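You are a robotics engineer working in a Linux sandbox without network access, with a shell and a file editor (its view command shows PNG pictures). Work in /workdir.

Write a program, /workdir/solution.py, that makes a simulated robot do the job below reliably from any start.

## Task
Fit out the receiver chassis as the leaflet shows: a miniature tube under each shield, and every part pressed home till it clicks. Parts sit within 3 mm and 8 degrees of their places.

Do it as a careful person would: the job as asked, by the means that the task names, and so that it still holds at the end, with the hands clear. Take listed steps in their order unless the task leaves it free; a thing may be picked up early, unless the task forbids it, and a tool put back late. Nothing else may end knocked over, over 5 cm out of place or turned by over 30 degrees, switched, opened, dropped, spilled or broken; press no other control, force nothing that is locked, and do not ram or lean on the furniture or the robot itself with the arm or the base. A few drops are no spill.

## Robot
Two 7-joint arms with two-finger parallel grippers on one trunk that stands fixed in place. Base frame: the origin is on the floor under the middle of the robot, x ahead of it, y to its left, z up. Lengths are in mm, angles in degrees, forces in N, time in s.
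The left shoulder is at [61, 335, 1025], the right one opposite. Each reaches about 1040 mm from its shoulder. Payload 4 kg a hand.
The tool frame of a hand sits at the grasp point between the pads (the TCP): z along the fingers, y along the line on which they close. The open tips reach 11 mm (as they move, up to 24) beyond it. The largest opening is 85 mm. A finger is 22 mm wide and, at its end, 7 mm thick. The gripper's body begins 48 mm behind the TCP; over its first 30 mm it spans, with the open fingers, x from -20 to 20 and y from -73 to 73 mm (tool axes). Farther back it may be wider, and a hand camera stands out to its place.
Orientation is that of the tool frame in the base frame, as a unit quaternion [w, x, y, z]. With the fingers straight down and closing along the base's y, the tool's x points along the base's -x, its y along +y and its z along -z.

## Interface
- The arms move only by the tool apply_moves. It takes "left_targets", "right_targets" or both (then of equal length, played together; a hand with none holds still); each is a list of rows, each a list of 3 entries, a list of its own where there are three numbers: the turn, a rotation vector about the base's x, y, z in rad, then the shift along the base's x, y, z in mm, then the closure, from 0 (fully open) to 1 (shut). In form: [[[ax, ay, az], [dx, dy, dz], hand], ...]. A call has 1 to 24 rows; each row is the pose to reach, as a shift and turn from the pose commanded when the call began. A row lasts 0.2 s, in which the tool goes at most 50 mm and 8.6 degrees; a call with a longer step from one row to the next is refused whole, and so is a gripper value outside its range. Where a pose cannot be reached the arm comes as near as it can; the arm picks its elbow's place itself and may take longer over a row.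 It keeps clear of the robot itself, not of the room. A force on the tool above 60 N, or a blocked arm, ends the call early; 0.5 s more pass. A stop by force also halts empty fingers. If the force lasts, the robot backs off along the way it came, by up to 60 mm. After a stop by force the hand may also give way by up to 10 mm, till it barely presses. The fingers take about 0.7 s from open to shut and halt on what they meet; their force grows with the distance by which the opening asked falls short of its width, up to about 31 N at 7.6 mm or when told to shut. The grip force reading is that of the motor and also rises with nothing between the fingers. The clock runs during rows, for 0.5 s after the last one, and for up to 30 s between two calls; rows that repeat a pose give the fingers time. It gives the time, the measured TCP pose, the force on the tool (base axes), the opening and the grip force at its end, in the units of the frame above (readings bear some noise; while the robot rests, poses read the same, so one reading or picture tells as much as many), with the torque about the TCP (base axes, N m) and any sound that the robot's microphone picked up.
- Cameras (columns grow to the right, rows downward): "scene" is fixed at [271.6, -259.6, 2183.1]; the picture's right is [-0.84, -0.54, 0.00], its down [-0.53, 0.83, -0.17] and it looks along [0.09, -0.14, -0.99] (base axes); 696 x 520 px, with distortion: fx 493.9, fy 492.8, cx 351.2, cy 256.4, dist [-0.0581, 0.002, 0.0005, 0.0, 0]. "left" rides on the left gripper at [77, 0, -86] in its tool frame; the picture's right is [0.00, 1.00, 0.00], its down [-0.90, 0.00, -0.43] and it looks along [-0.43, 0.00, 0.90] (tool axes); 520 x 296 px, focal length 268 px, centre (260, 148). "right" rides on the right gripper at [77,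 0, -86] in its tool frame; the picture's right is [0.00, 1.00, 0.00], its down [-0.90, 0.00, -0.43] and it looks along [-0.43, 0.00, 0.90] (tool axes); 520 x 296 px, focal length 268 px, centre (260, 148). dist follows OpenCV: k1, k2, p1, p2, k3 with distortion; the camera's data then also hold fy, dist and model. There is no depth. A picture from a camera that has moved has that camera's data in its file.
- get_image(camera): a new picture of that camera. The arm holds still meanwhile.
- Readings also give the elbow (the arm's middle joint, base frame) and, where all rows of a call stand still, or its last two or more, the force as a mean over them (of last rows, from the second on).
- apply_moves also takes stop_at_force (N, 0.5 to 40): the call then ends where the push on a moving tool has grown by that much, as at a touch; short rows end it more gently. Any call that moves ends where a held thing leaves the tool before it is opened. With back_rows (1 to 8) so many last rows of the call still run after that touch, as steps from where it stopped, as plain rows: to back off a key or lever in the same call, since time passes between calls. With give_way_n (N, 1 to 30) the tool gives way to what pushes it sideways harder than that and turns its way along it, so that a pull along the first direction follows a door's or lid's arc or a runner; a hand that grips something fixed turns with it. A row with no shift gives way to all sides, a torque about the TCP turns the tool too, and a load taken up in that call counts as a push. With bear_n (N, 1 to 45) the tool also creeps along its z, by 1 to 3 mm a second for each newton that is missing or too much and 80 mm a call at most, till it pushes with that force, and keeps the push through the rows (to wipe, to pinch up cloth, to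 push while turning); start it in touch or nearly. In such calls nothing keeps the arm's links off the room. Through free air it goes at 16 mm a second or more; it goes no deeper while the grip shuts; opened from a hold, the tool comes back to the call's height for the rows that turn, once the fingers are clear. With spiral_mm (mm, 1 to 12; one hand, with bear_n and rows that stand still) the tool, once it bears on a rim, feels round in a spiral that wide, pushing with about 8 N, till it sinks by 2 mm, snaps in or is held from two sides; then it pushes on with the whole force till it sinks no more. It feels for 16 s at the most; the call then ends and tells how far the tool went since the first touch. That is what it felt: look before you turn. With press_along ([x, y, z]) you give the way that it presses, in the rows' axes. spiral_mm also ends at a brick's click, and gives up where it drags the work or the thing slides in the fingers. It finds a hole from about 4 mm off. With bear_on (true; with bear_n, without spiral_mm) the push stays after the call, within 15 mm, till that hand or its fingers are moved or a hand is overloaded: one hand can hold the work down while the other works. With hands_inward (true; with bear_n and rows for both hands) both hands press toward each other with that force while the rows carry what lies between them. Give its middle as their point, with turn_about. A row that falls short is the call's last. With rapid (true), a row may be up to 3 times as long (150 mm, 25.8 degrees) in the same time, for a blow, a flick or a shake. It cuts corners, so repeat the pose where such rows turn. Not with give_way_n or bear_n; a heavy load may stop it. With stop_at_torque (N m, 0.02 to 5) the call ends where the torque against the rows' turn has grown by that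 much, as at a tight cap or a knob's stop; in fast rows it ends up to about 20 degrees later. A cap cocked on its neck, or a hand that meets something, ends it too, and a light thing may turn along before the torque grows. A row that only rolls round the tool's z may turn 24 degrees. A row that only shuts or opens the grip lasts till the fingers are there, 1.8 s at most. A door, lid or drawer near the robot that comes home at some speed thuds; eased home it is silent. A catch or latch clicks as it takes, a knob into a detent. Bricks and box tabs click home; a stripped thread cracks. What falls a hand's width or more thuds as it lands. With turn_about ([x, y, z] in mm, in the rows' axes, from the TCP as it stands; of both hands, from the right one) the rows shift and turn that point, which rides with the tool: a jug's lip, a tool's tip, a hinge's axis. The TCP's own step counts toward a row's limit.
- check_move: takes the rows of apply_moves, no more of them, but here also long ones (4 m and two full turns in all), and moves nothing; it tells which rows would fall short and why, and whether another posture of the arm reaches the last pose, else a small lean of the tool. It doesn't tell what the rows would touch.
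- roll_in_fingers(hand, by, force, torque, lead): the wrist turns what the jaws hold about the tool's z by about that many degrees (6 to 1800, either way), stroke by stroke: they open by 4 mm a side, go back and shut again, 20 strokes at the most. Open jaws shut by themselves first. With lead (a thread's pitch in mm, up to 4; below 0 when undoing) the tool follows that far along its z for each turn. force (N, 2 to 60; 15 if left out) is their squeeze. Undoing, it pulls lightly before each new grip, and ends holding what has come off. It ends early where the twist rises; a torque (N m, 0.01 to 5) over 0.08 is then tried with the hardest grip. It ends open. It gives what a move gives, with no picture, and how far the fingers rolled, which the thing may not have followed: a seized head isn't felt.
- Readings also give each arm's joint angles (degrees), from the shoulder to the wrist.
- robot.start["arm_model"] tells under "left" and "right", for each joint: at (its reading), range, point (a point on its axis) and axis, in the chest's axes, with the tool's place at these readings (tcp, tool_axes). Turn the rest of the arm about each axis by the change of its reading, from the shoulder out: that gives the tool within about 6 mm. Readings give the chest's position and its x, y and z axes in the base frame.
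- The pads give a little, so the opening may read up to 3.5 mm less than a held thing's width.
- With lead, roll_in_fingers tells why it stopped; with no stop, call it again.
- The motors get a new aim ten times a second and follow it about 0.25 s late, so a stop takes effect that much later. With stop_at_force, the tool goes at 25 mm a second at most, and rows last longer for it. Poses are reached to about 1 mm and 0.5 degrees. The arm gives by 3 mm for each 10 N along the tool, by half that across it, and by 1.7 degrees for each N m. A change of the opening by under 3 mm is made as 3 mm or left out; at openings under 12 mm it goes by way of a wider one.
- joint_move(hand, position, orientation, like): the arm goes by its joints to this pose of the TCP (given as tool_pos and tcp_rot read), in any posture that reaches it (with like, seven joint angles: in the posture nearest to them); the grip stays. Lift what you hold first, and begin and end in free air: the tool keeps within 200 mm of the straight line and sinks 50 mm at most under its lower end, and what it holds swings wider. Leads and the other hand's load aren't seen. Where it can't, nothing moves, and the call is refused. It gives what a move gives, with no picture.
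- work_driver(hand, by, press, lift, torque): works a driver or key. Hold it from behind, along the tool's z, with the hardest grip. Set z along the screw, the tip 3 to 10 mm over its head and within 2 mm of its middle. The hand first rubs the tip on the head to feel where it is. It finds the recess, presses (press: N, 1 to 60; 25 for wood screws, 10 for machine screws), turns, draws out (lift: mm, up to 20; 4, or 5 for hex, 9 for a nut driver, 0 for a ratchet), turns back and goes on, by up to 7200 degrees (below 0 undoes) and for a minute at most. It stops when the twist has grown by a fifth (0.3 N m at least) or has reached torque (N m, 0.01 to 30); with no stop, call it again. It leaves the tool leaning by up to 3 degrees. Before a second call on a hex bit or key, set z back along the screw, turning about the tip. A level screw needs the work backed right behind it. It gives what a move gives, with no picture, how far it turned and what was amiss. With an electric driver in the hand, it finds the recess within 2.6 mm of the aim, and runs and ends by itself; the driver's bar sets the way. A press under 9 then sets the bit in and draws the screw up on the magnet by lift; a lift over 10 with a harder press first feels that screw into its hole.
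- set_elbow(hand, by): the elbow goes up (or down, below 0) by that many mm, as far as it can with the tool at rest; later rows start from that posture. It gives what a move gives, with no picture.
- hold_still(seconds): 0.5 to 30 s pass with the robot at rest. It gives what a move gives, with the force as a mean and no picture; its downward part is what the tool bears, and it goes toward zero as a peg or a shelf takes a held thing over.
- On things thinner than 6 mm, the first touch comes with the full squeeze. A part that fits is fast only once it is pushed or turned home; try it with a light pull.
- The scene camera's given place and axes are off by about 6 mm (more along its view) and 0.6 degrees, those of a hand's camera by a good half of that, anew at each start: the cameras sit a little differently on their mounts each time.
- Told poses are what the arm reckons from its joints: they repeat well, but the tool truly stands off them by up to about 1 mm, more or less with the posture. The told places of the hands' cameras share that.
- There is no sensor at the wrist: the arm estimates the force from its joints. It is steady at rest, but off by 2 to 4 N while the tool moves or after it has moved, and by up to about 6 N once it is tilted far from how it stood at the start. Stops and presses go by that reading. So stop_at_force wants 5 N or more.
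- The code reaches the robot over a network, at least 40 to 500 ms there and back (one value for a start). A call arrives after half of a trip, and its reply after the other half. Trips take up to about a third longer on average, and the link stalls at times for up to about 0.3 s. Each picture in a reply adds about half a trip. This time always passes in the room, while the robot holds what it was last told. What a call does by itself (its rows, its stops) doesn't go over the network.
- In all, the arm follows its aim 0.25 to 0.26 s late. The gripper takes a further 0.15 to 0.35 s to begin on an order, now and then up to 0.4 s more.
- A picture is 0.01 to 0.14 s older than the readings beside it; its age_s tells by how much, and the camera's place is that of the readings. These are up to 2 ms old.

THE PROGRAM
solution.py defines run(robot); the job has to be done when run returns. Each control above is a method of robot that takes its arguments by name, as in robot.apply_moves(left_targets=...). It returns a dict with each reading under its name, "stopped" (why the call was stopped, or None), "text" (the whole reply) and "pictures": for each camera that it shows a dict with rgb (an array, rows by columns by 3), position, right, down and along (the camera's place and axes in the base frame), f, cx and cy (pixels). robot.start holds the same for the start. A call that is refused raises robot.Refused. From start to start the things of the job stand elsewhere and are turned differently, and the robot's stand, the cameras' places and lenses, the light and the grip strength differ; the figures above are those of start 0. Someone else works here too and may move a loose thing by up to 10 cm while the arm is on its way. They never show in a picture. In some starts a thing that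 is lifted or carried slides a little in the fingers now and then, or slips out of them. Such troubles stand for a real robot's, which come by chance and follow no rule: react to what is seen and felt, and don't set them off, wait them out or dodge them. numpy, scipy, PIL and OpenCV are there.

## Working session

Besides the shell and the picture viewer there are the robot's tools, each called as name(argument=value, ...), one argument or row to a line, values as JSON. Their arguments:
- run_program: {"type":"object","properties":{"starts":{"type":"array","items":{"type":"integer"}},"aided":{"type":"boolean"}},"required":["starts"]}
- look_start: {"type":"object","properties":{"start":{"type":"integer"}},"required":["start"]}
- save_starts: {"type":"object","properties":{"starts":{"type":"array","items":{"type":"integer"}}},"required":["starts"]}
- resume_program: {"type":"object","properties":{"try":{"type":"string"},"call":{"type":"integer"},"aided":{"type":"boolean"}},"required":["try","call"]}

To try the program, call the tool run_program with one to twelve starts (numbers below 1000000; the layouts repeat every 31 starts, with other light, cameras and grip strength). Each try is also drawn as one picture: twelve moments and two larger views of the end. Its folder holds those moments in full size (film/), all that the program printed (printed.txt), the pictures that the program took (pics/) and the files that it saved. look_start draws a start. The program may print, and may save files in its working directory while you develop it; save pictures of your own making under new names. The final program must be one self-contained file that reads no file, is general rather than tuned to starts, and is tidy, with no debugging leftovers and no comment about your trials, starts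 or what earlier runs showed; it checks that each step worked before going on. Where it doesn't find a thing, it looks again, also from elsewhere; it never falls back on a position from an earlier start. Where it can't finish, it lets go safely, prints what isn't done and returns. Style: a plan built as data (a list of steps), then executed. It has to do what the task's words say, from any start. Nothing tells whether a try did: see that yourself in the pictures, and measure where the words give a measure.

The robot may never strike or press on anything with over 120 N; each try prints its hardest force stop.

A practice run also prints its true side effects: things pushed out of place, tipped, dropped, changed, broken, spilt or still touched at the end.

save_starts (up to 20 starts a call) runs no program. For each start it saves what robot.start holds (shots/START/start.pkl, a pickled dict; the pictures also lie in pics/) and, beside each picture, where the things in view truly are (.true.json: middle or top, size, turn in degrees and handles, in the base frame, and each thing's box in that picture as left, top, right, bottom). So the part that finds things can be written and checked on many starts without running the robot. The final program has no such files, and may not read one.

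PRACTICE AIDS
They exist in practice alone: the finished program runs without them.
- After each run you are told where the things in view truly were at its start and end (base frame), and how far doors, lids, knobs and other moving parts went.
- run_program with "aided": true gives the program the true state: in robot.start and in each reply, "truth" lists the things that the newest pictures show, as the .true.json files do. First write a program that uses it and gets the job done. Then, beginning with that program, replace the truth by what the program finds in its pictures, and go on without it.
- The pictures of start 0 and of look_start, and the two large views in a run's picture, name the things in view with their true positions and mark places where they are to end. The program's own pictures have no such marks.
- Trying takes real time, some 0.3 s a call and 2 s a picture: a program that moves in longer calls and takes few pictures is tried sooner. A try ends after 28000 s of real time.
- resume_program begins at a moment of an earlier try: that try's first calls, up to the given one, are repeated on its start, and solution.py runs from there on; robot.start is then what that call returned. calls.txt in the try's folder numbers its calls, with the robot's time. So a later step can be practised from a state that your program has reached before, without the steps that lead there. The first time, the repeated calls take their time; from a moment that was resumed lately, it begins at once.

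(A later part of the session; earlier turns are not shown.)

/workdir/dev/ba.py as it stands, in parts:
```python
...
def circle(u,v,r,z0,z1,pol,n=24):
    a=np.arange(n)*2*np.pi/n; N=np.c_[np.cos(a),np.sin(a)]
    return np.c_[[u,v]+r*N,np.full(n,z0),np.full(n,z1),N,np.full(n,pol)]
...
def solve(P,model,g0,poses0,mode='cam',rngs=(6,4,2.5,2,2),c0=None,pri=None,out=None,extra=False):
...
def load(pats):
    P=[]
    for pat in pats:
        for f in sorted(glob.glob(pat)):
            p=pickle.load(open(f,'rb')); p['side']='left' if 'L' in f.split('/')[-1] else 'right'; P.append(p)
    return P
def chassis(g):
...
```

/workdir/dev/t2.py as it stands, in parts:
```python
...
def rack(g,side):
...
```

View /workdir/v/a.png

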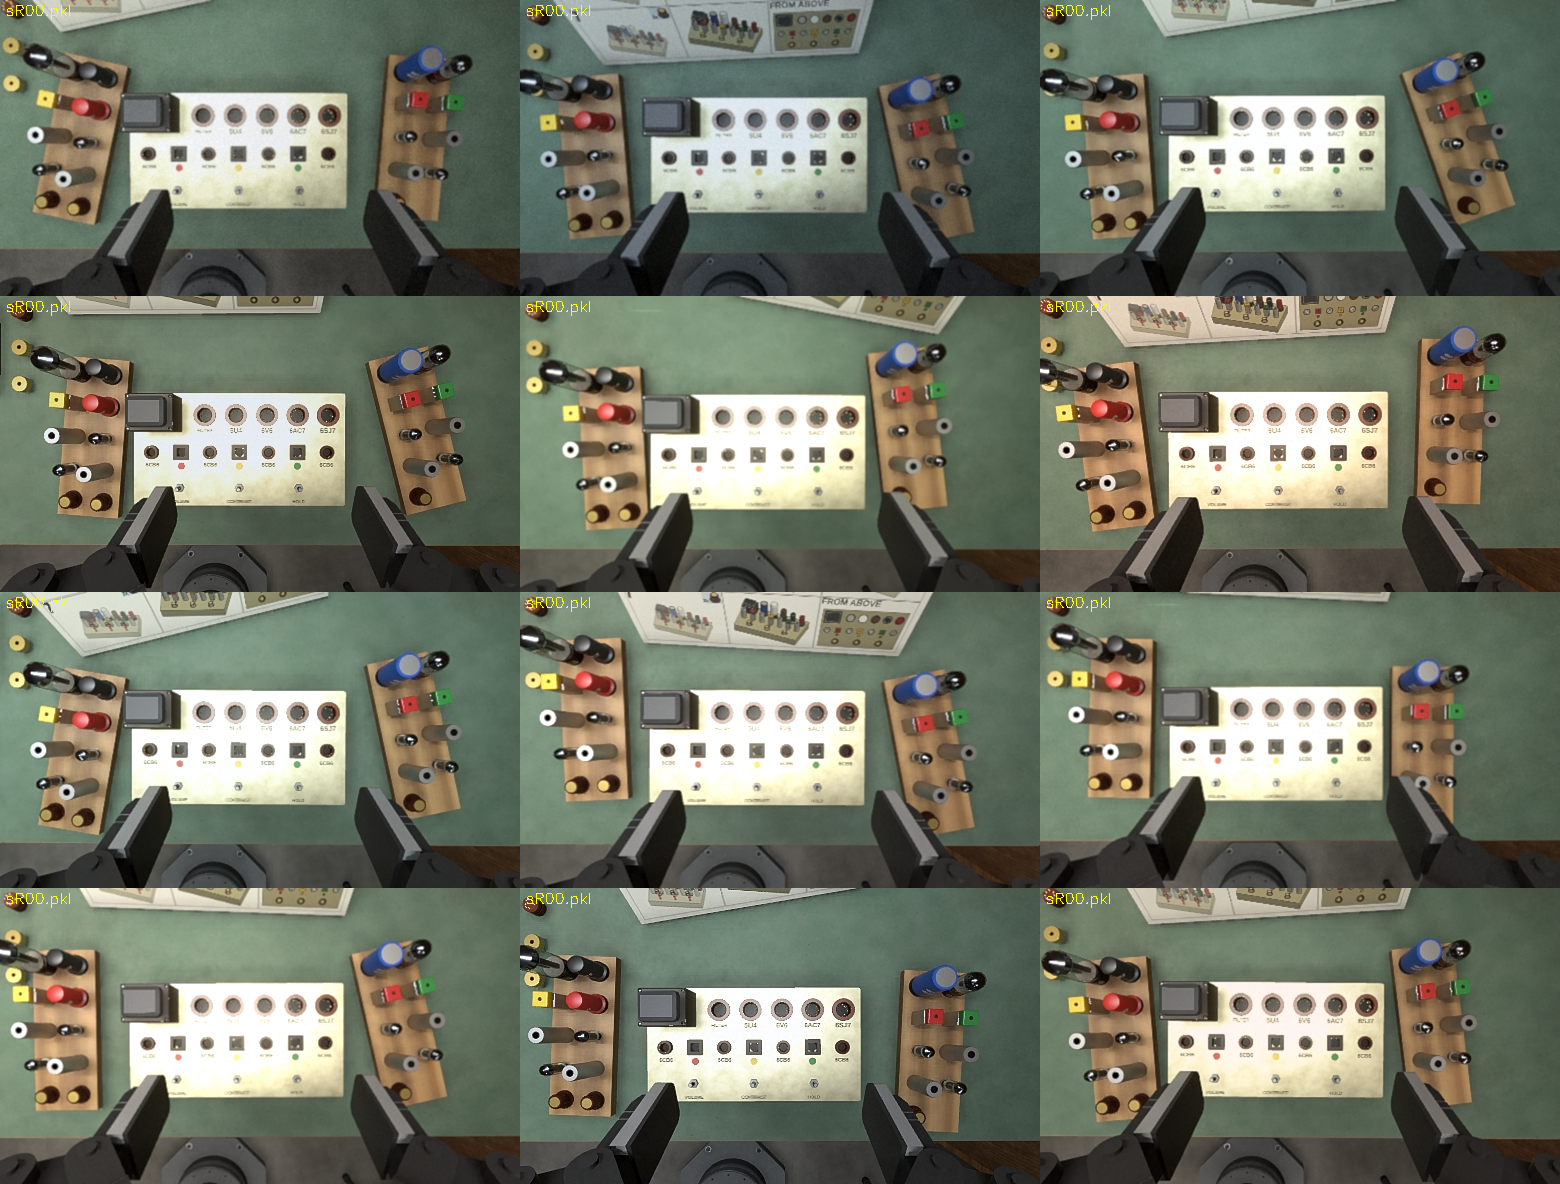

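```bash
mkdir -p /workdir/src; cd /workdir; cat > src/a_geometry.py <<'EOF'
"""Fits out the receiver chassis in the order of its leaflet.

The hand cameras find the chassis, the racks and the parts by fitting their outlines to the pictures.
Lengths are in mm, angles in degrees, forces in N. A pose is a 4 x 4 matrix in the base frame.
"""
from dataclasses import dataclass, field

import cv2
import numpy as np
from scipy.spatial.transform import Rotation

UP = np.array([0.0, 0.0, 1.0])


class Setback(Exception):
    """A move or a check that did not work out."""


# ---------------------------------------------------------------- geometry

def turn(vector):
    return Rotation.from_rotvec(vector, degrees=True).as_matrix()


def turn_vector(matrix):
    return Rotation.from_matrix(matrix).as_rotvec(degrees=True)


def pose(position=(0, 0, 0), rotation=np.eye(3)):
    matrix = np.eye(4)
    matrix[:3, :3], matrix[:3, 3] = rotation, position
    return matrix


def level_pose(x, y, z, yaw=0.0):
    return pose((x, y, z), turn((0, 0, yaw)))


def inverse(matrix):
    return np.linalg.inv(matrix)


def moved(matrix, points):
    return np.asarray(points, float) @ matrix[:3, :3].T + matrix[:3, 3]


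def shifted(matrix, by):
    return pose(by) @ matrix


def yaw_of(matrix):
    return np.degrees(np.arctan2(matrix[1, 0], matrix[0, 0]))


def length(vector):
    return np.linalg.norm(vector, axis=-1)


def unit(vector):
    return vector / np.maximum(length(vector), 1e-9)[..., None]


def leaning(yaw, tilt):
    """Tool axes with the fingers leaning outward from straight down and the camera on the far side."""
    return turn((0, 0, yaw)) @ turn((0, -tilt, 0)) @ np.diag([1.0, -1.0, -1.0])


def lathe(*profile, at=(0, 0), sides=32):
    """Corners of a round body, given as pairs of height and radius."""
    angle = (np.arange(sides) + 0.5) * 2 * np.pi / sides
    return np.array([(at[0] + r * np.cos(a), at[1] + r * np.sin(a), z) for z, r in profile for a in angle])


def block(half_x, half_y, *heights, at=(0, 0)):
    return np.array([(at[0] + a * half_x, at[1] + b * half_y, z) for z in heights for a in (-1, 1) for b in (-1, 1)], float)


EOF
cat > src/b_kit.py <<'EOF'
# ---------------------------------------------------------------- the kit

# A shape is a list of convex pieces, from the bottom up. Each comes with the mix of red, green and blue
# that is greater inside its outline than outside. HIDES marks a piece that only covers what is behind it.
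DARK, LIGHT = (-0.33, -0.33, -0.33), (0.33, 0.33, 0.33)
REDDER, GREENER, BLUER, YELLOWER = (1, -1, 0), (-1, 1, 0), (-0.8, 0, 0.8), (0.4, 0.4, -0.8)
LESS_BLUE, MORE_RED, WOODEN, HIDES = (0, 0, -1), (1, 0, 0), (1.5, -1.5, 0), None


@dataclass
class Kind:
    shape: list
    width: float = 0.0      # between the fingers
    grips: tuple = ()       # heights above the foot at which it can be held
    plug: float = 0.0       # how far it reaches below its foot
    travel: float = 0.0     # how far it moves from entering its place to being home
    square: bool = False


def metal_tube(mix):
    return Kind([(lathe((0, 15.5), (9, 15.6)), DARK if mix is DARK else HIDES),
                 (lathe((9, 12.8), (51, 12.8), (53, 12), (54, 10.5)), mix)], 25.9, (40, 44), 12, 12)


def coil_can(mix):
    return Kind([(block(11, 11, 0, 40), HIDES), (block(11.1, 11.1, 40, 52), mix), (lathe((52, 2.6)), DARK)],
                22, (36, 42), 8, 8, square=True)


KINDS = {
    'capacitor': Kind([(lathe((0, 17), (8, 17)), DARK), (lathe((8, 17), (69, 17)), BLUER), (lathe((69.5, 14)), MORE_RED)],
                      34.3, (52, 58), 12, 12),
    'tall tube': Kind([(lathe((0, 15.5), (21, 15.5)), DARK), (lathe((21, 17), (72, 17)), DARK),
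                       (lathe((72, 17), (77, 15.8), (82, 13), (86, 8), (88, 2)), DARK)], 34.3, (58, 64), 12, 12),
    'short tube': Kind([(lathe((0, 15.5), (21, 15.5)), DARK), (lathe((21, 14), (52, 14)), DARK),
                        (lathe((52, 14), (57, 13), (61, 10.7), (64.5, 6.3), (66, 2)), DARK)], 28, (42, 46), 12, 12),
    'black tube': metal_tube(DARK),
    'red tube': metal_tube(REDDER),
    'miniature tube': Kind([(lathe((0, 9), (34, 9)), DARK), (lathe((34, 8.6), (39, 8.4), (42, 6.5), (47, 1.5)), DARK)],
                           17.8, (26, 30), 7, 7),
    'shield': Kind([(lathe((0, 12.7), (55, 12.7)), BLUER), (lathe((56, 11.1)), LIGHT), (lathe((56, 5)), DARK)],
                   25.5, (40, 44), 0, 55),
    'red can': coil_can(REDDER),
    'yellow can': coil_can(YELLOWER),
    'green can': coil_can(GREENER),
    'knob': Kind([(lathe((0, 14.7), (2.5, 14.7)), DARK), (lathe((2.5, 12), (19.5, 12)), DARK), (lathe((19.7, 8.1)), LIGHT)],
                 24.1, (12,), 0, 13),
}

# Places on the chassis: x to the rear, y to the left, z above the plate.
OCTAL = [(52, 51.7 - 46.5 * i, 4) for i in range(5)]
MINIATURE = [(-4, y, 7) for y in (132, 44, -44, -132)]
SQUARE = [(-4, y, 2.5) for y in (88, 0, -88)]
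SHAFTS = [(-58, y, 3.2) for y in (90, 0, -90)]

CHASSIS = Kind([(block(85.1, 160.1, -45, 0), HIDES), (block(85.1, 160.1, 0), LIGHT)]
               + [(lathe((0, 16.85), (3.5, 16.85), at=at), DARK) for at in OCTAL]
               + [(lathe((0, 10.3), (6.5, 10.3), at=at), DARK) for at in MINIATURE]
               + [(block(11.86, 11.86, 0, 2.5, at=at), DARK) for at in SQUARE]
               + [(lathe((0, 5.3), at=(-25, at[1])), LESS_BLUE) for at in SQUARE]
               + [(lathe((0, 7), (3.5, 7), at=at, sides=6), DARK) for at in SHAFTS]
               + [(lathe((3.5, 3), (16, 3), at=at), HIDES) for at in SHAFTS])
TRANSFORMER = Kind([(block(25, 32, 0, 44), HIDES), (block(21, 28, 44, 62), HIDES)])
TRANSFORMER_AT = (52, 118, 0)
CHASSIS_HEIGHT, RACK_HEIGHT = 45, 12
RACK = Kind([(block(130, 50, -RACK_HEIGHT, 0), WOODEN)])

# How the kit comes packed: the left and the right slot of each row, from the rear.
RACK_ROWS = (104, 52, 0, -52, -104)
PACKING = {
    'left': [('tall tube', 'black tube'), ('yellow can', 'red tube'), ('shield', 'miniature tube'),
             ('miniature tube', 'shield'), ('knob', 'knob')],
    'right': [('capacitor', 'short tube'), ('red can', 'green can'), ('miniature tube', 'shield'),
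              ('shield', 'miniature tube'), ('knob', None)],
}

# The leaflet, step by step: a part and its place on the chassis.
PLAN = ([*zip(('capacitor', 'tall tube', 'short tube', 'black tube', 'red tube'), OCTAL)]
        + [('miniature tube', at) for at in MINIATURE]
        + [('shield', (x, y, 0)) for x, y, _ in MINIATURE]
        + [*zip(('red can', 'yellow can', 'green can'), SQUARE)]
        + [('knob', at) for at in SHAFTS])


@dataclass(eq=False)
class Thing:
    name: str
    kind: Kind
    pose: np.ndarray

    @property
    def position(self):
        return self.pose[:3, 3]


def finger_pieces(opening):
    """Convex pieces of both fingers in the tool frame."""
    half = opening / 2
    tip = np.interp(opening, (0, 35, 60, 85), (24, 23.5, 19.5, 11))
    pieces = []
    for side in (-1, 1):
        pieces += [block(11, 3.5, tip - 37, tip, at=(0, side * (half + 3.5))),
                   block(7, 3.5, tip - 42, tip - 6, at=(0, side * (half + 10))),
                   np.vstack([block(14, 12, tip - 40, tip - 57, at=(0, side * (half + 19))),
                              block(19, 26, -70, at=(0, side * 42))])]
    return pieces


EOF
cat > src/c_vision.py <<'EOF'
# ---------------------------------------------------------------- seeing

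class Picture:
    """A picture of a hand camera, with the pose of the tool at that time."""

    def __init__(self, data, arm):
        self.rgb = np.asarray(data['rgb'], np.float32)
        self.focal, self.centre = data['f'], np.array([data['cx'], data['cy']]) - 0.5
        self.size = np.array(self.rgb.shape[1::-1])
        self.arm, self.tool, self.opening = arm, arm.pose, arm.opening

    @property
    def camera(self):
        return self.tool @ self.arm.mount

    def local(self, points):
        camera = self.camera
        return (points - camera[:3, 3]) @ camera[:3, :3]

    def pixels(self, points):
        local = self.local(points)
        return local[..., :2] / np.maximum(local[..., 2:], 1) * self.focal + self.centre

    def colours(self, pixels, image=None):
        pixels = pixels.astype(np.float32)
        return cv2.remap(self.rgb if image is None else image, pixels[..., 0], pixels[..., 1], cv2.INTER_LINEAR,
                         borderMode=cv2.BORDER_REPLICATE)

    def inside(self, pixels, margin):
        return np.all((pixels >= margin) & (pixels <= self.size - 1 - margin), axis=-1)

    def hull(self, points):
        """The corners that make up the outline of a convex piece, and their pixels; None if out of view."""
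        if self.local(points)[:, 2].min() < 8:
            return None
        pixels = self.pixels(points)
        if np.any(pixels.max(0) < 0) or np.any(pixels.min(0) > self.size):
            return None
        order = cv2.convexHull(pixels.astype(np.float32), returnPoints=False)[:, 0]
        return points[order], pixels[order]

    def paint(self, things):
        """Which piece shows in each pixel, numbered from back to front, and the list of these pieces."""
        eye = self.camera[:3, 3]

        def depth(thing):
            return {'rack': 2e6, 'chassis': 1e6}.get(thing.name, length(thing.position[:2] - eye[:2]))

        pieces = [(thing, moved(thing.pose, points), mix)
                  for thing in sorted(things, key=depth, reverse=True) if thing is not self.arm.load
                  for points, mix in thing.kind.shape]
        pieces += [(None, moved(self.tool, points), HIDES) for points in finger_pieces(self.opening)]
        pieces += [(thing, moved(thing.pose, points), mix)
                   for thing in things if thing is self.arm.load for points, mix in thing.kind.shape]
        numbers, shown = np.zeros(self.size[::-1], np.uint8), []
        for thing, points, mix in pieces:
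            hull = self.hull(points)
            if hull is not None:
                shown.append((thing, *hull, mix))
                cv2.fillConvexPoly(numbers, np.round(hull[1] * 8).astype(np.int32), len(shown), shift=3)
        return numbers, shown

    def outlines(self, wanted, things):
        """Points on the visible outlines of the wanted things: owner, point, outward normal and colour mix."""
        numbers, shown = self.paint(things)
        front = cv2.dilate(numbers, np.ones((5, 5), np.uint8))
        rows = [np.zeros((0, 9))]
        for number, (thing, points, pixels, mix) in enumerate(shown, 1):
            if mix is HIDES or thing not in wanted:
                continue
            sides = np.roll(pixels, -1, 0) - pixels
            ends = np.cumsum(length(sides))
            count = int(np.clip(ends[-1] / 5, 10, 240))
            along = (np.arange(count) + 0.5) * ends[-1] / count
            i = np.searchsorted(ends, along)
            back = ((ends[i] - along) / length(sides)[i])[:, None]
            samples = points[i] * back + np.roll(points, -1, 0)[i] * (1 - back)
            normals = unit(sides[i]) @ np.array([[0, -1], [1, 0]])
            at = self.pixels(samples)
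            spot = np.clip(np.round(at).astype(int), 0, self.size - 1)
            seen = self.inside(at, 4) & (front[spot[:, 1], spot[:, 0]] <= number)
            rows.append(np.c_[np.full(count, wanted.index(thing)), samples, normals, np.tile(mix, (count, 1))][seen])
        rows = np.vstack(rows)
        return rows[:, 0].astype(int), rows[:, 1:4], rows[:, 4:6], rows[:, 6:]

    def edges(self, points, normals, mixes, reach):
        """How far out along its normal the edge for each point lies, in pixels; nan where there is none."""
        offsets = np.arange(-reach - 1, reach + 1.01, 0.25)
        lines = self.pixels(points)[:, None] + offsets[None, :, None] * normals[:, None]
        tangents = (normals @ np.array([[0, 1], [-1, 0]]))[:, None]
        values = np.einsum('nkc,nc->nk', sum(self.colours(lines + t * tangents) for t in (-1, 0, 1)) / 3, mixes)
        drops, offsets = values[:, :-8] - values[:, 8:], offsets[4:-4]
        best = np.argmax(drops * (1 - 0.3 * (offsets / reach) ** 2), axis=1)
        peak = drops[np.arange(len(best)), best]
        weights = np.maximum(drops - 0.6 * peak[:, None], 0) * (abs(offsets - offsets[best, None]) < 1.6)
        found = (weights * offsets).sum(1) / (weights.sum(1) + 1e-9)
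        return np.where((peak > 10) & (abs(offsets[best]) < reach), found, np.nan)


def fit(pictures, doubts, things, reaches=(4, 3, 2, 2), calibrate=None):
    """Moves things until their outlines lie on the edges in the pictures.

    doubts gives for each thing how far it may be off: three lengths and three angles. With calibrate,
    that arm's camera mount is fitted too. Returns for each thing the share of its outline that was seen.
    """
    wanted = list(doubts)
    things = wanted + [thing for thing in things if thing not in doubts]
    prior = 1 / np.maximum(np.concatenate([*doubts.values(), (6, 6, 6, 0.6, 0.6, 0.6) if calibrate else np.zeros(6)]), 1e-4) ** 2
    change = np.zeros(len(prior))
    for reach in reaches:
        slopes, gaps, owners = [np.zeros((0, len(prior)))], [np.zeros(0)], [np.zeros(0, int)]
        for picture in pictures:
            owner, points, normals, mixes = picture.outlines(wanted, things)
            if not len(owner):
                continue
            local = picture.local(points)
            in_camera = np.c_[normals, -(normals * local[:, :2]).sum(1) / local[:, 2]] * picture.focal / local[:, 2:]
            in_base = in_camera @ picture.camera[:3, :3].T
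            levers = points - np.array([thing.position for thing in wanted])[owner]
            slope = np.zeros((len(owner), len(wanted) + 1, 6))
            slope[np.arange(len(owner)), owner] = np.c_[in_base, np.radians(np.cross(levers, in_base))]
            if picture.arm is calibrate:
                slope[:, -1] = -np.c_[in_camera, np.radians(np.cross(local, in_camera))]
            slopes.append(slope.reshape(len(owner), -1))
            gaps.append(picture.edges(points, normals, mixes, reach))
            owners.append(owner)
        slopes, gaps, owners = np.vstack(slopes), np.concatenate(gaps), np.concatenate(owners)
        found, step = np.isfinite(gaps), np.zeros(len(prior))
        for scale in np.geomspace(reach, max(0.5, reach / 5), 6):
            weighted = slopes[found].T / (1 + ((gaps[found] - slopes[found] @ step) / scale) ** 2)
            step = np.linalg.solve(weighted @ slopes[found] + np.diag(prior), weighted @ gaps[found] - prior * change)
        change += step
        for thing, part in zip(wanted, step.reshape(-1, 6)):
            thing.pose = pose(thing.position + part[:3], turn(part[3:]) @ thing.pose[:3, :3])
        if calibrate:
            calibrate.mount = calibrate.mount @ pose(step[-6:-3], turn(step[-3:]))
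    close = abs(np.nan_to_num(gaps - slopes @ step, nan=9)) < 1
    return [close[owners == i].sum() / max((owners == i).sum(), 20) for i in range(len(wanted))]


def search(picture, name, kind, height, around, span, yaws, count=1, grain=2.0):
    """The level poses at this height at which the outlines of a kind match the picture best, with their scores."""
    radius = max(length(points[:, :2]).max() for points, _ in kind.shape)
    pad, half = int(radius / grain) + 2, int((span + radius) / grain)
    x, y = np.meshgrid(*(around[i] + grain * np.arange(-half, half + 1) for i in (0, 1)), indexing='ij')
    clear = 1 - cv2.dilate(np.minimum(picture.paint([])[0], 1), np.ones((9, 9), np.uint8))
    layers, total = {}, 0
    for points, mix in kind.shape:
        if mix is not HIDES:
            corners = cv2.convexHull(points[:, :2].astype(np.float32))[:, 0]
            for start, side in zip(corners, np.roll(corners, -1, 0) - corners):
                n = int(np.ceil(length(side) / grain))
                total += length(side)
                layers.setdefault((mix, 8 * round(points[:, 2].max() / 8)), []).extend(
                    (*(start + side * (k + 0.5) / n), side[1] / n, -side[0] / n) for k in range(n))
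    scores = np.zeros((len(yaws), *x.shape), np.float32)
    for (mix, level), samples in layers.items():
        pixels = picture.pixels(np.dstack([x, y, np.full_like(x, height + level)]))
        values = cv2.GaussianBlur(picture.colours(pixels) @ np.float32(mix), (0, 0), 1.2)
        slope = -np.dstack(np.gradient(values))
        slope *= (picture.inside(pixels, 3) * picture.colours(pixels, clear) / (length(slope) + 4))[..., None]
        samples = np.array(samples)
        for score, yaw in zip(scores, yaws):
            rotation = turn((0, 0, yaw))[:2, :2]
            kernel = np.zeros((2 * pad + 1, 2 * pad + 1, 2), np.float32)
            np.add.at(kernel, tuple((np.round(samples[:, :2] @ rotation.T / grain).astype(int) + pad).T), samples[:, 2:] @ rotation.T)
            for i in (0, 1):
                score += cv2.filter2D(np.float32(slope[..., i]), -1, kernel[..., i], borderType=cv2.BORDER_CONSTANT) / total
    scores[:, np.hypot(x - around[0], y - around[1]) > span] = -1
    matches = []
    for _ in range(count):
        k, i, j = np.unravel_index(scores.argmax(), scores.shape)
        matches.append((scores[k, i, j], Thing(name, kind, level_pose(x[i, j], y[i, j], height, yaws[k]))))
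        scores[:, np.hypot(x - x[i, j], y - y[i, j]) < radius] = -1
    return matches


EOF
cat > dev/off.py <<'EOF'
import sys,glob,pickle,time,re
for f in sorted(glob.glob('/workdir/src/[a-z]_*.py')): exec(compile(open(f).read(),f,'exec'))
np.set_printoptions(precision=2,suppress=True,linewidth=200)
CAMR=np.array([[0,1,0],[-.9026,0,-.4305],[-.4305,0,.9026]]).T
class FA:
    def __init__(s): s.mount=pose([76.8,0,-85.2],Rotation.from_matrix(CAMR).as_matrix()); s.load=None; s.m0=s.mount.copy()
    def err(s): d=inverse(s.m0)@s.mount; return np.r_[d[:3,3],turn_vector(d[:3,:3])]
def loadpic(f,arm):
    p=pickle.load(open(f,'rb')); arm.pose=pose(p['tcp'],p['R']); arm.opening=p['open']; return Picture(p,arm)
def p4(t): return np.r_[t.position,yaw_of(t.pose)]
def overlay(pic,wanted,things,S=2,reach=2,fingers=False):
    im=cv2.resize(np.uint8(pic.rgb[:,:,::-1]),None,fx=S,fy=S,interpolation=cv2.INTER_CUBIC)
    things=wanted+[t for t in things if t not in wanted]
    if fingers:
        for t,pts,px,mix in pic.paint(things)[1]:
            if t is None: cv2.polylines(im,[np.int32(np.round((px+.5)*S-.5))],True,(255,128,0),1)
    o,P,N,M=pic.outlines(wanted,things)
    if len(o):
        g=pic.edges(P,N,M,reach)
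        for q,k in zip(pic.pixels(P),g):
            cv2.circle(im,tuple(np.round((q+.5)*S-.5).astype(int).tolist()),1,(0,255,0) if abs(k)<1 else (0,255,255) if np.isfinite(k) else (0,0,255),-1)
    return im
def mosaic(ims,cols,out='/workdir/v/a.png'):
    ims=list(ims)
    while len(ims)%cols: ims.append(ims[0]*0)
    cv2.imwrite(out,np.vstack([np.hstack(ims[i:i+cols]) for i in range(0,len(ims),cols)]))
def packed(side,rack):
    return [Thing(n,KINDS[n],rack.pose@pose((x,y,0))) for x,row in zip(RACK_ROWS,PACKING[side]) for y,n in zip((25,-25),row) if n]
EOF
cat > dev/t6.py <<'EOF'
exec(open('/workdir/dev/off.py').read())
ims=[];out={}
for d in sorted(glob.glob('runs/009_start*')):
    t0=time.time(); R=FA(); L=FA()
    PR=[loadpic(f,R) for f in sorted(glob.glob(d+'/sR*.pkl'))]; PL=[loadpic(f,L) for f in sorted(glob.glob(d+'/sL*.pkl'))]
    m=search(PR[0],'chassis',CHASSIS,788,(670,-200),200,np.arange(-30,31,2.5),count=2); ch=m[0][1]
    tr=Thing('transformer',TRANSFORMER,ch.pose@pose(TRANSFORMER_AT))
    r=search(PR[1],'rack',RACK,755,(680,-420),130,np.arange(-40,41,2),count=2); l=search(PL[0],'rack',RACK,755,(680,90),130,np.arange(-40,41,2),count=2)
    print(d,[(round(float(s),2),p4(t)) for s,t in (m[0],r[0],l[0])],[round(float(x[1][0]),2) for x in (m,r,l)])
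    rr,rl=r[0][1],l[0][1]
    D=(20,20,20,0,0,5)
    fit(PR[:1],{ch:D},[tr],(5,3,2))
    def th(): return [Thing('transformer',TRANSFORMER,ch.pose@pose(TRANSFORMER_AT)),ch,rr,rl]+packed('left',rl)+packed('right',rr)
    s=fit(PR,{ch:D},th(),(10,6,4,3,2,2),calibrate=R); c1=p4(ch)
    s2=fit(PL,{ch:D},th(),(12,8,6,4,3,2,2),calibrate=L)
    print('   R',np.array(s),c1,R.err(),'\n   L',np.array(s2),p4(ch),L.err())
    a=fit(PR,{rr:D},th(),(8,5,3)); a=fit(PR,{rr:D},th()); b=fit(PL,{rl:D},th(),(8,5,3)); b=fit(PL,{rl:D},th())
    print('   racks',np.array(a+b),p4(rr),p4(rl),'cap',moved(rr.pose,(104,25,0)),'tall',moved(rl.pose,(104,25,0)),round(time.time()-t0,1))
    out[d]=(R.mount,L.mount,ch.pose,rr.pose,rl.pose)
    if d.endswith('33'): ims=[overlay(p,[ch,rr,rl]+packed('left',rl)+packed('right',rr),th(),fingers=True) for p in (PR[1],PR[3],PL[0],PL[3])]
mosaic(ims,2); pickle.dump(out,open('dev/fit009.pk','wb'))
EOF
python3 dev/t6.py
```

```text
runs/009_start32 [(0.77, array([ 666., -170.,  788.,    0.])), (0.58, array([ 684., -448.,  755.,   -4.])), (0.73, array([682.,  90., 755., -12.]))] [0.21, 0.1, -1.0]
   R [0.99] [ 660.45 -165.06  787.64    0.07] [-4.7   0.78  2.92 -0.6   0.11 -0.25] 
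   L [0.99] [ 659.83 -165.86  787.86   -0.06] [-2.11  3.26 -1.38 -0.27  0.21 -0.18]
   racks [0.86 0.96] [ 679.75 -443.25  753.08   -4.12] [677.46  90.09 754.23 -12.41] cap [ 785.28 -425.8   753.08] tall [784.41  92.15 754.23] 2.4
runs/009_start33 [(0.76, array([ 658., -168.,  788.,    0.])), (0.62, array([ 652., -436.,  755.,   12.])), (0.7, array([662., 102., 755.,   4.]))] [0.25, 0.22, 0.27]
   R [0.98] [ 659.71 -167.14  786.43   -0.18] [-0.18  3.15  3.29  0.58 -0.25  0.02] 
   L [0.98] [ 660.44 -164.98  788.49    0.36] [-2.61  1.63  1.09 -0.5   0.13 -0.5 ]
   racks [0.96 0.88] [ 651.76 -433.44  753.39   12.09] [655.47 103.96 754.18   5.15] cap [ 748.22 -387.21  753.39] tall [756.8  138.19 754.18] 2.5
runs/009_start34 [(0.77, array([ 662., -164.,  788.,    0.])), (0.49, array([ 684., -454.,  755.,   20.])), (0.72, array([654.,  94., 755.,   4.]))] [0.22, 0.12, 0.29]
   R [1.] [ 660.35 -165.64  787.66    0.07] [-0.45  3.89  1.89  0.37  0.18  0.3 ] 
   L [0.99] [ 659.49 -164.56  787.8    -0.06] [-0.74 -2.29 -2.12  0.12  0.2  -0.06]
   racks [0.92 0.95] [ 681.82 -454.71  754.16   19.46] [655.43  93.37 754.2    3.98] cap [ 771.55 -396.5   754.16] tall [757.45 125.53 754.2 ] 2.4
runs/009_start35 [(0.75, array([ 662., -168.,  788.,    0.])), (0.52, array([ 692., -456.,  755.,   14.])), (0.72, array([678.,  78., 755.,  -4.]))] [0.19, 0.12, 0.06]
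   R [1.] [ 660.98 -165.24  789.38   -0.06] [-2.13 -0.92 -9.04 -0.28 -0.08  0.08] 
   L [0.99] [ 659.68 -163.93  787.76    0.07] [ 0.13  2.2   1.52  0.09  0.11 -0.45]
   racks [0.9 0.9] [ 689.83 -454.08  754.67   14.32] [677.56  78.57 755.04  -4.53] cap [ 784.41 -404.13  754.67] tall [783.2   95.29 755.04] 2.4
runs/009_start36 [(0.77, array([ 656., -166.,  788.,    0.])), (0.67, array([ 694., -408.,  755.,    6.])), (0.7, array([666.,  72., 755.,   4.]))] [0.21, 0.31, 0.31]
   R [0.96] [ 659.94 -165.12  786.83   -0.07] [-3.34 -0.61 -0.57  0.29  0.32  0.09] 
   L [0.98] [ 659.9  -165.45  787.43   -0.17] [-0.27  1.8   7.8   0.15  0.27  0.39]
   racks [0.85 0.95] [ 695.07 -406.    753.64    6.72] [665.26  71.9  754.     2.97] cap [ 795.43 -368.99  753.64] tall [767.83 102.25 754.  ] 2.3
runs/009_start37 [(0.76, array([ 660., -168.,  788.,    0.])), (0.6, array([ 702., -440.,  755.,   -2.])), (0.7, array([664., 100., 755.,   8.]))] [0.25, 0.34, 0.27]
   R [1.] [ 659.38 -166.81  787.22   -0.09] [-0.79 -1.48  8.27 -0.29 -0.04  0.27] 
   L [0.99] [ 660.43 -164.95  786.7     0.11] [-1.39 -0.04  1.41 -0.06  0.12 -0.05]
   racks [0.87 1.  ] [ 701.85 -437.73  752.75   -1.58] [665.3   99.67 753.23   7.02] cap [ 806.5  -415.6   752.75] tall [765.47 137.18 753.23] 2.2
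runs/009_start38 [(0.77, array([ 658., -168.,  788.,    0.])), (0.55, array([ 678., -448.,  755.,   12.])), (0.75, array([650.,  94., 755., -10.]))] [0.21, 0.13, 0.33]
   R [0.99] [ 660.27 -165.58  787.51   -0.08] [-0.98  0.12 -2.    0.34 -0.25 -0.24] 
   L [0.99] [ 659.98 -165.1   788.01    0.13] [ 0.33 -1.29  3.75 -0.13  0.26 -0.34]
   racks [0.87 0.96] [ 677.96 -446.78  753.62   12.33] [650.26  92.68 754.64  -9.32] cap [ 774.22 -400.15  753.62] tall [756.94 100.51 754.64] 2.3
runs/009_start39 [(0.77, array([ 658., -164.,  788.,    0.])), (0.64, array([ 648., -440.,  755.,   10.])), (0.68, array([704., 106., 755.,   2.]))] [0.23, 0.24, 0.3]
   R [0.96] [ 661.14 -166.89  787.24   -0.17] [ 0.87 -1.42 -0.39  0.3   0.18 -0.1 ] 
   L [0.99] [ 660.13 -164.77  788.03    0.02] [ 3.51 -0.6   0.11 -0.39  0.01  0.02]
   racks [0.81 0.89] [ 649.92 -443.06  753.05   11.05] [702.51 102.99 754.19   2.67] cap [ 747.2  -398.58  753.05] tall [805.23 132.8  754.19] 2.4
runs/009_start40 [(0.77, array([ 664., -164.,  788.,    0.])), (0.73, array([ 660., -400.,  755.,    0.])), (0.72, array([706.,  90., 755.,  -2.]))] [0.24, 0.29, 0.33]
   R [0.97] [ 660.86 -165.93  787.36   -0.14] [ 2.95  4.87 -3.82  0.23 -0.13  0.19] 
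   L [0.99] [ 660.08 -164.75  789.12   -0.08] [-3.88  2.62 -7.34 -0.08  0.27  0.15]
   racks [0.95 0.83] [ 655.28 -402.38  754.25   -0.46] [702.23  93.1  755.91  -1.54] cap [ 759.48 -378.22  754.25] tall [806.86 115.3  755.91] 2.4
runs/009_start41 [(0.76, array([ 662., -166.,  788.,    0.])), (0.63, array([ 688., -426.,  755.,   12.])), (0.73, array([680., 118., 755.,   0.]))] [0.23, 0.06, 0.09]
   R [0.98] [ 660.47 -165.4   788.32   -0.06] [-0.24  2.55 -3.54  0.04  0.08  0.12] 
   L [0.99] [ 660.19 -164.78  788.07    0.05] [-0.67  1.82 -1.35 -0.15  0.41 -0.44]
   racks [0.93 0.87] [ 682.51 -427.3   754.86   13.05] [676.36 116.39 754.89   0.59] cap [ 778.17 -379.46  754.86] tall [780.09 142.46 754.89] 2.4
runs/009_start42 [(0.77, array([ 656., -160.,  788.,    0.])), (0.62, array([ 646., -446.,  755.,   -4.])), (0.71, array([676., 118., 755.,  -2.]))] [0.23, 0.22, 0.12]
   R [0.99] [ 659.61 -165.69  787.39   -0.03] [ 4.97 -0.11 -2.17  0.38  0.03 -0.09] 
   L [0.99] [ 660.22 -165.12  786.8     0.18] [ 0.12  2.5   1.1  -0.25  0.14 -0.16]
   racks [0.92 0.99] [ 646.45 -450.29  752.7    -2.82] [672.83 116.51 753.7   -2.13] cap [ 751.55 -430.45  752.7 ] tall [777.69 137.62 753.7 ] 2.4
runs/009_start43 [(0.78, array([ 664., -164.,  788.,    0.])), (0.67, array([ 686., -414.,  755.,    8.])), (0.69, array([656.,  88., 755.,   6.]))] [0.22, -1.0, 0.29]
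   R [1.] [ 659.11 -165.87  787.87   -0.09] [ 1.05  5.12  0.41  0.02  0.06 -0.19] 
   L [0.98] [ 659.74 -164.89  787.25   -0.  ] [-0.13  0.9   3.01  0.27  0.16  0.09]
   racks [0.9  0.95] [ 681.81 -414.07  754.85    7.49] [658.18  86.88 754.56   4.9 ] cap [ 781.66 -375.72  754.85] tall [759.67 120.66 754.56] 2.5
```

View /workdir/v/a.png

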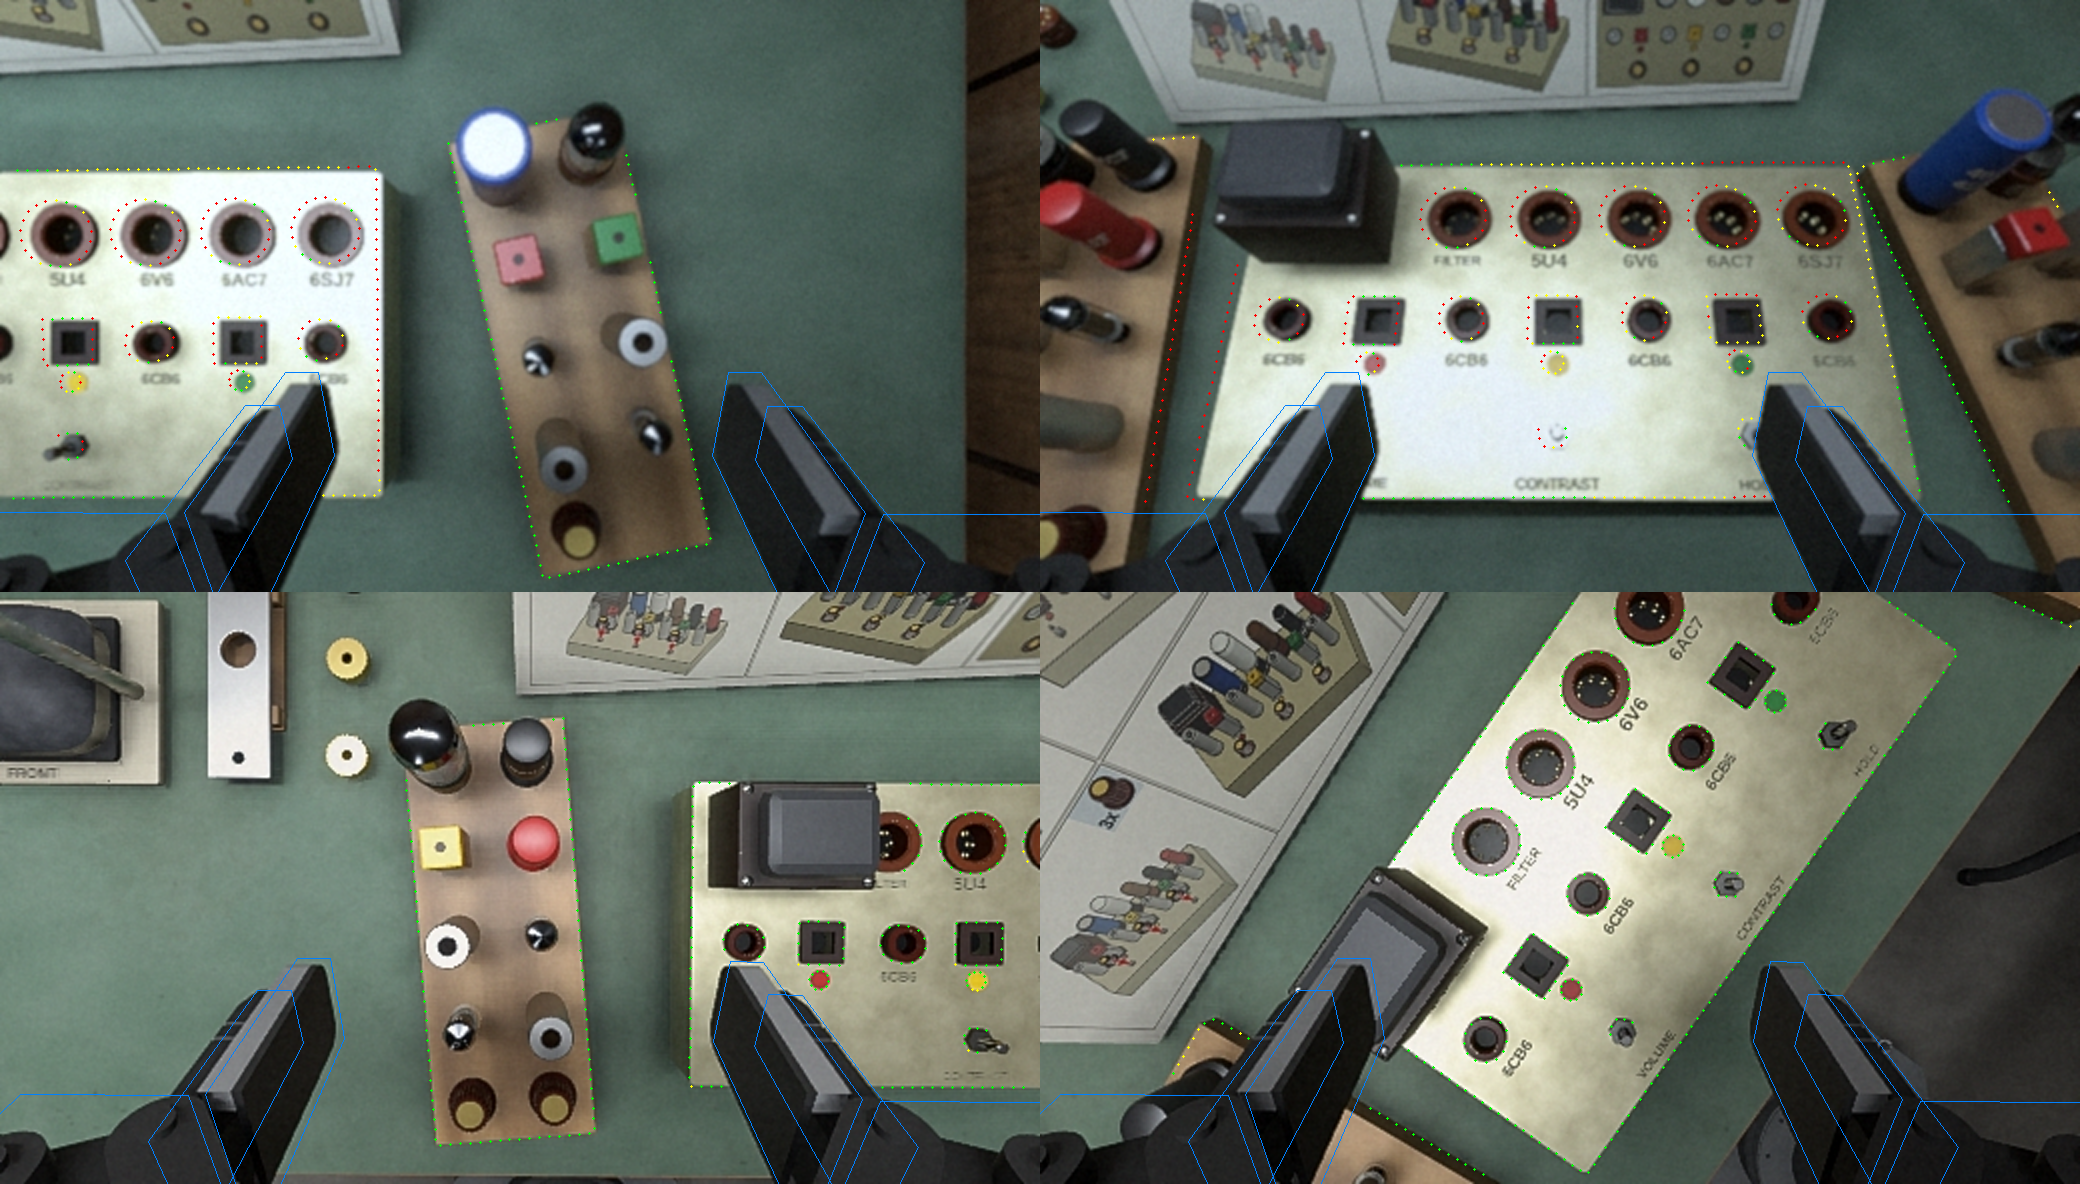

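```bash
cd /workdir; cat > dev/t7.py <<'EOF'
exec(open('/workdir/dev/off.py').read())
F=pickle.load(open('dev/fit009.pk','rb')); ims=[]
for d in ['runs/009_start35','runs/009_start38']:
    R=FA(); R.mount=F[d][0]
    p=loadpic(d+'/sR05.pkl',R)
    im=overlay(p,[],[],S=5,fingers=True); im=np.uint8(255*(im/255.)**.6)
    ims.append(im[160*5:,70*5:450*5])
mosaic(ims,1)
EOF
python3 dev/t7.py
```

```text
(no output)
```

View /workdir/v/a.png

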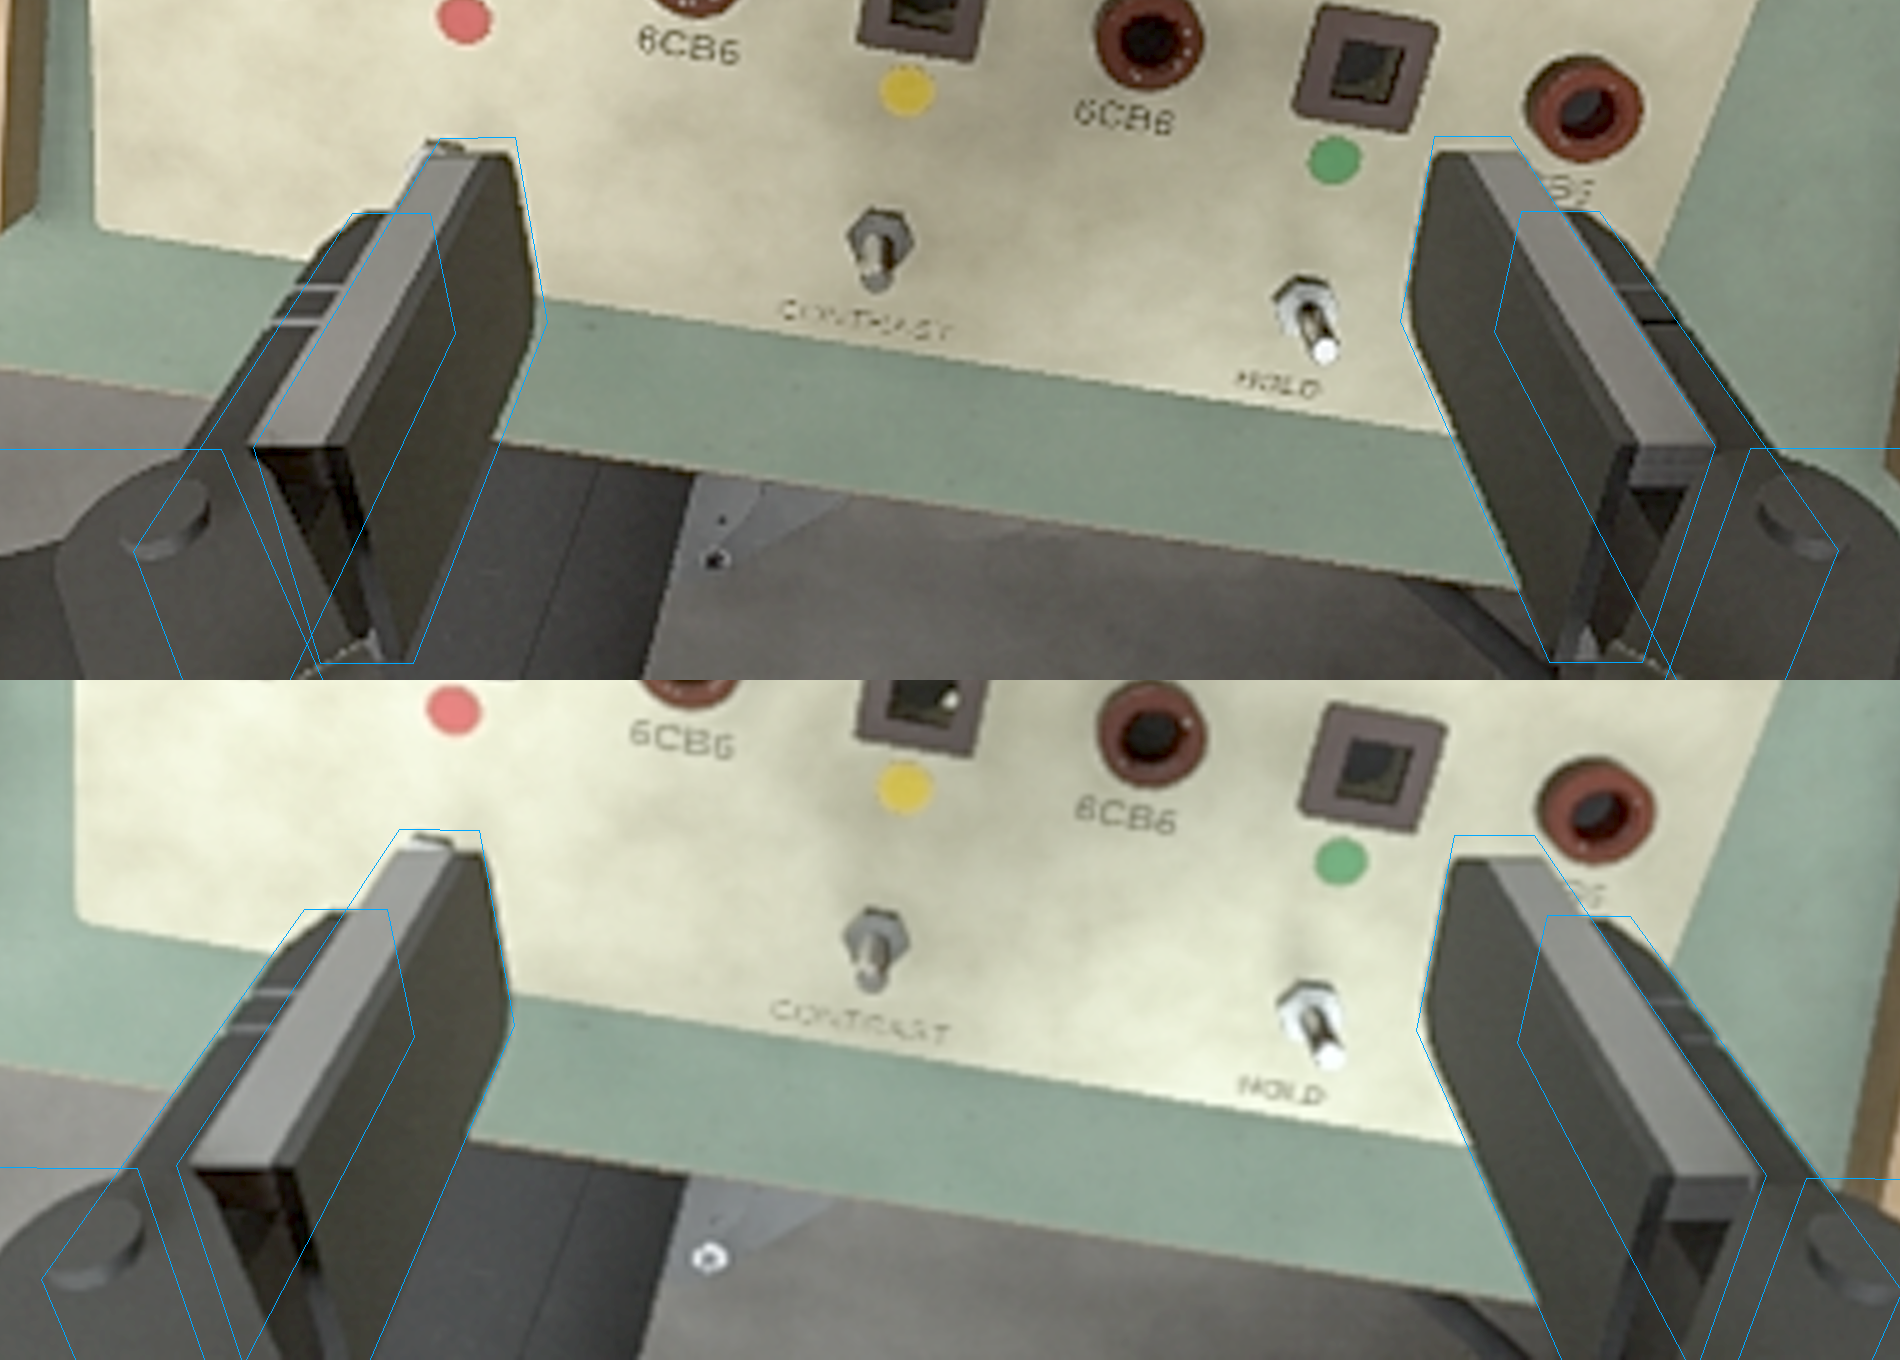

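```bash
cd /workdir; cat > dev/t7.py <<'EOF'
exec(open('/workdir/dev/off.py').read())
F=pickle.load(open('dev/fit009.pk','rb')); ims=[]; res=[]
finger_pieces=lambda o:[]
def pad(side,a=11,tip=10,th=2): return np.vstack([block(a,th/2,tip-37,tip-1.0,at=(0,side*(42.5+th/2))),block(a-1,th/2,tip,at=(0,side*(42.5+th/2)))])
K=Kind([(pad(1),DARK),(pad(-1),DARK)])
for d in F:
  for k,s in enumerate('RL'):
    R=FA(); R.mount=F[d][k]
    P=[loadpic(f,R) for f in sorted(glob.glob(d+'/s%s*.pkl'%s))]
    for p in P: p.tool=np.eye(4)
    t=Thing('pads',K,np.eye(4))
    sc=fit(P,{t:(5,5,5,0,0,0)},[],(5,4,3,2,2))
    print(d,s,np.array(sc),t.position,P[0].opening); res.append(t.position)
    if len(ims)<4:
        p=P[0]; p.rgb=np.mean([q.rgb for q in P],0); im=overlay(p,[t],[],S=4); ims.append(np.uint8(255*(im/255.)**.6)[160*4:,130*4:390*4])
print(np.mean(res,0),np.std(res,0))
mosaic(ims,2)
EOF
python3 dev/t7.py
```

```text
runs/009_start32 R [0.48] [-0.44 -0.4   1.6 ] 85.3
runs/009_start32 L [0.54] [-0.57 -0.    1.77] 85.3
runs/009_start33 R [0.52] [-2.26  0.83  1.91] 85.2
runs/009_start33 L [0.64] [ 0.37 -1.36  1.37] 85.2
runs/009_start34 R [0.49] [-0.39 -0.05  0.82] 85.2
runs/009_start34 L [0.64] [-0.99 -0.66  0.87] 85.2
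runs/009_start35 R [0.76] [ 0.67 -0.25  0.66] 85.1
runs/009_start35 L [0.52] [-1.49 -0.68  0.01] 85.1
runs/009_start36 R [0.51] [-0.96 -0.17  1.13] 85.0
runs/009_start36 L [0.69] [-0.51  0.05  2.01] 85.0
runs/009_start37 R [0.65] [-0.86  0.19  1.06] 85.2
runs/009_start37 L [0.65] [-1.36  0.14  2.19] 85.2
runs/009_start38 R [0.56] [-0.81  0.15  1.68] 85.0
runs/009_start38 L [0.8] [ 0.1  -0.28  1.48] 85.0
runs/009_start39 R [0.54] [-0.74  0.8   1.37] 85.1
runs/009_start39 L [0.59] [ 0.34 -0.21  0.8 ] 85.1
runs/009_start40 R [0.54] [-1.07  0.58  1.31] 85.3
runs/009_start40 L [0.68] [0.04 0.   0.26] 85.3
runs/009_start41 R [0.46] [-0.45 -0.01  1.24] 85.1
runs/009_start41 L [0.73] [-0.42 -0.3   1.25] 85.1
runs/009_start42 R [0.76] [-0.44  0.76  1.55] 85.2
runs/009_start42 L [0.49] [-1.1  -0.39  1.52] 85.2
runs/009_start43 R [0.57] [-0.91  0.09  0.89] 85.0
runs/009_start43 L [0.52] [-1.46 -0.17  1.27] 85.0
[-0.66 -0.06  1.25] [0.65 0.48 0.51]
```

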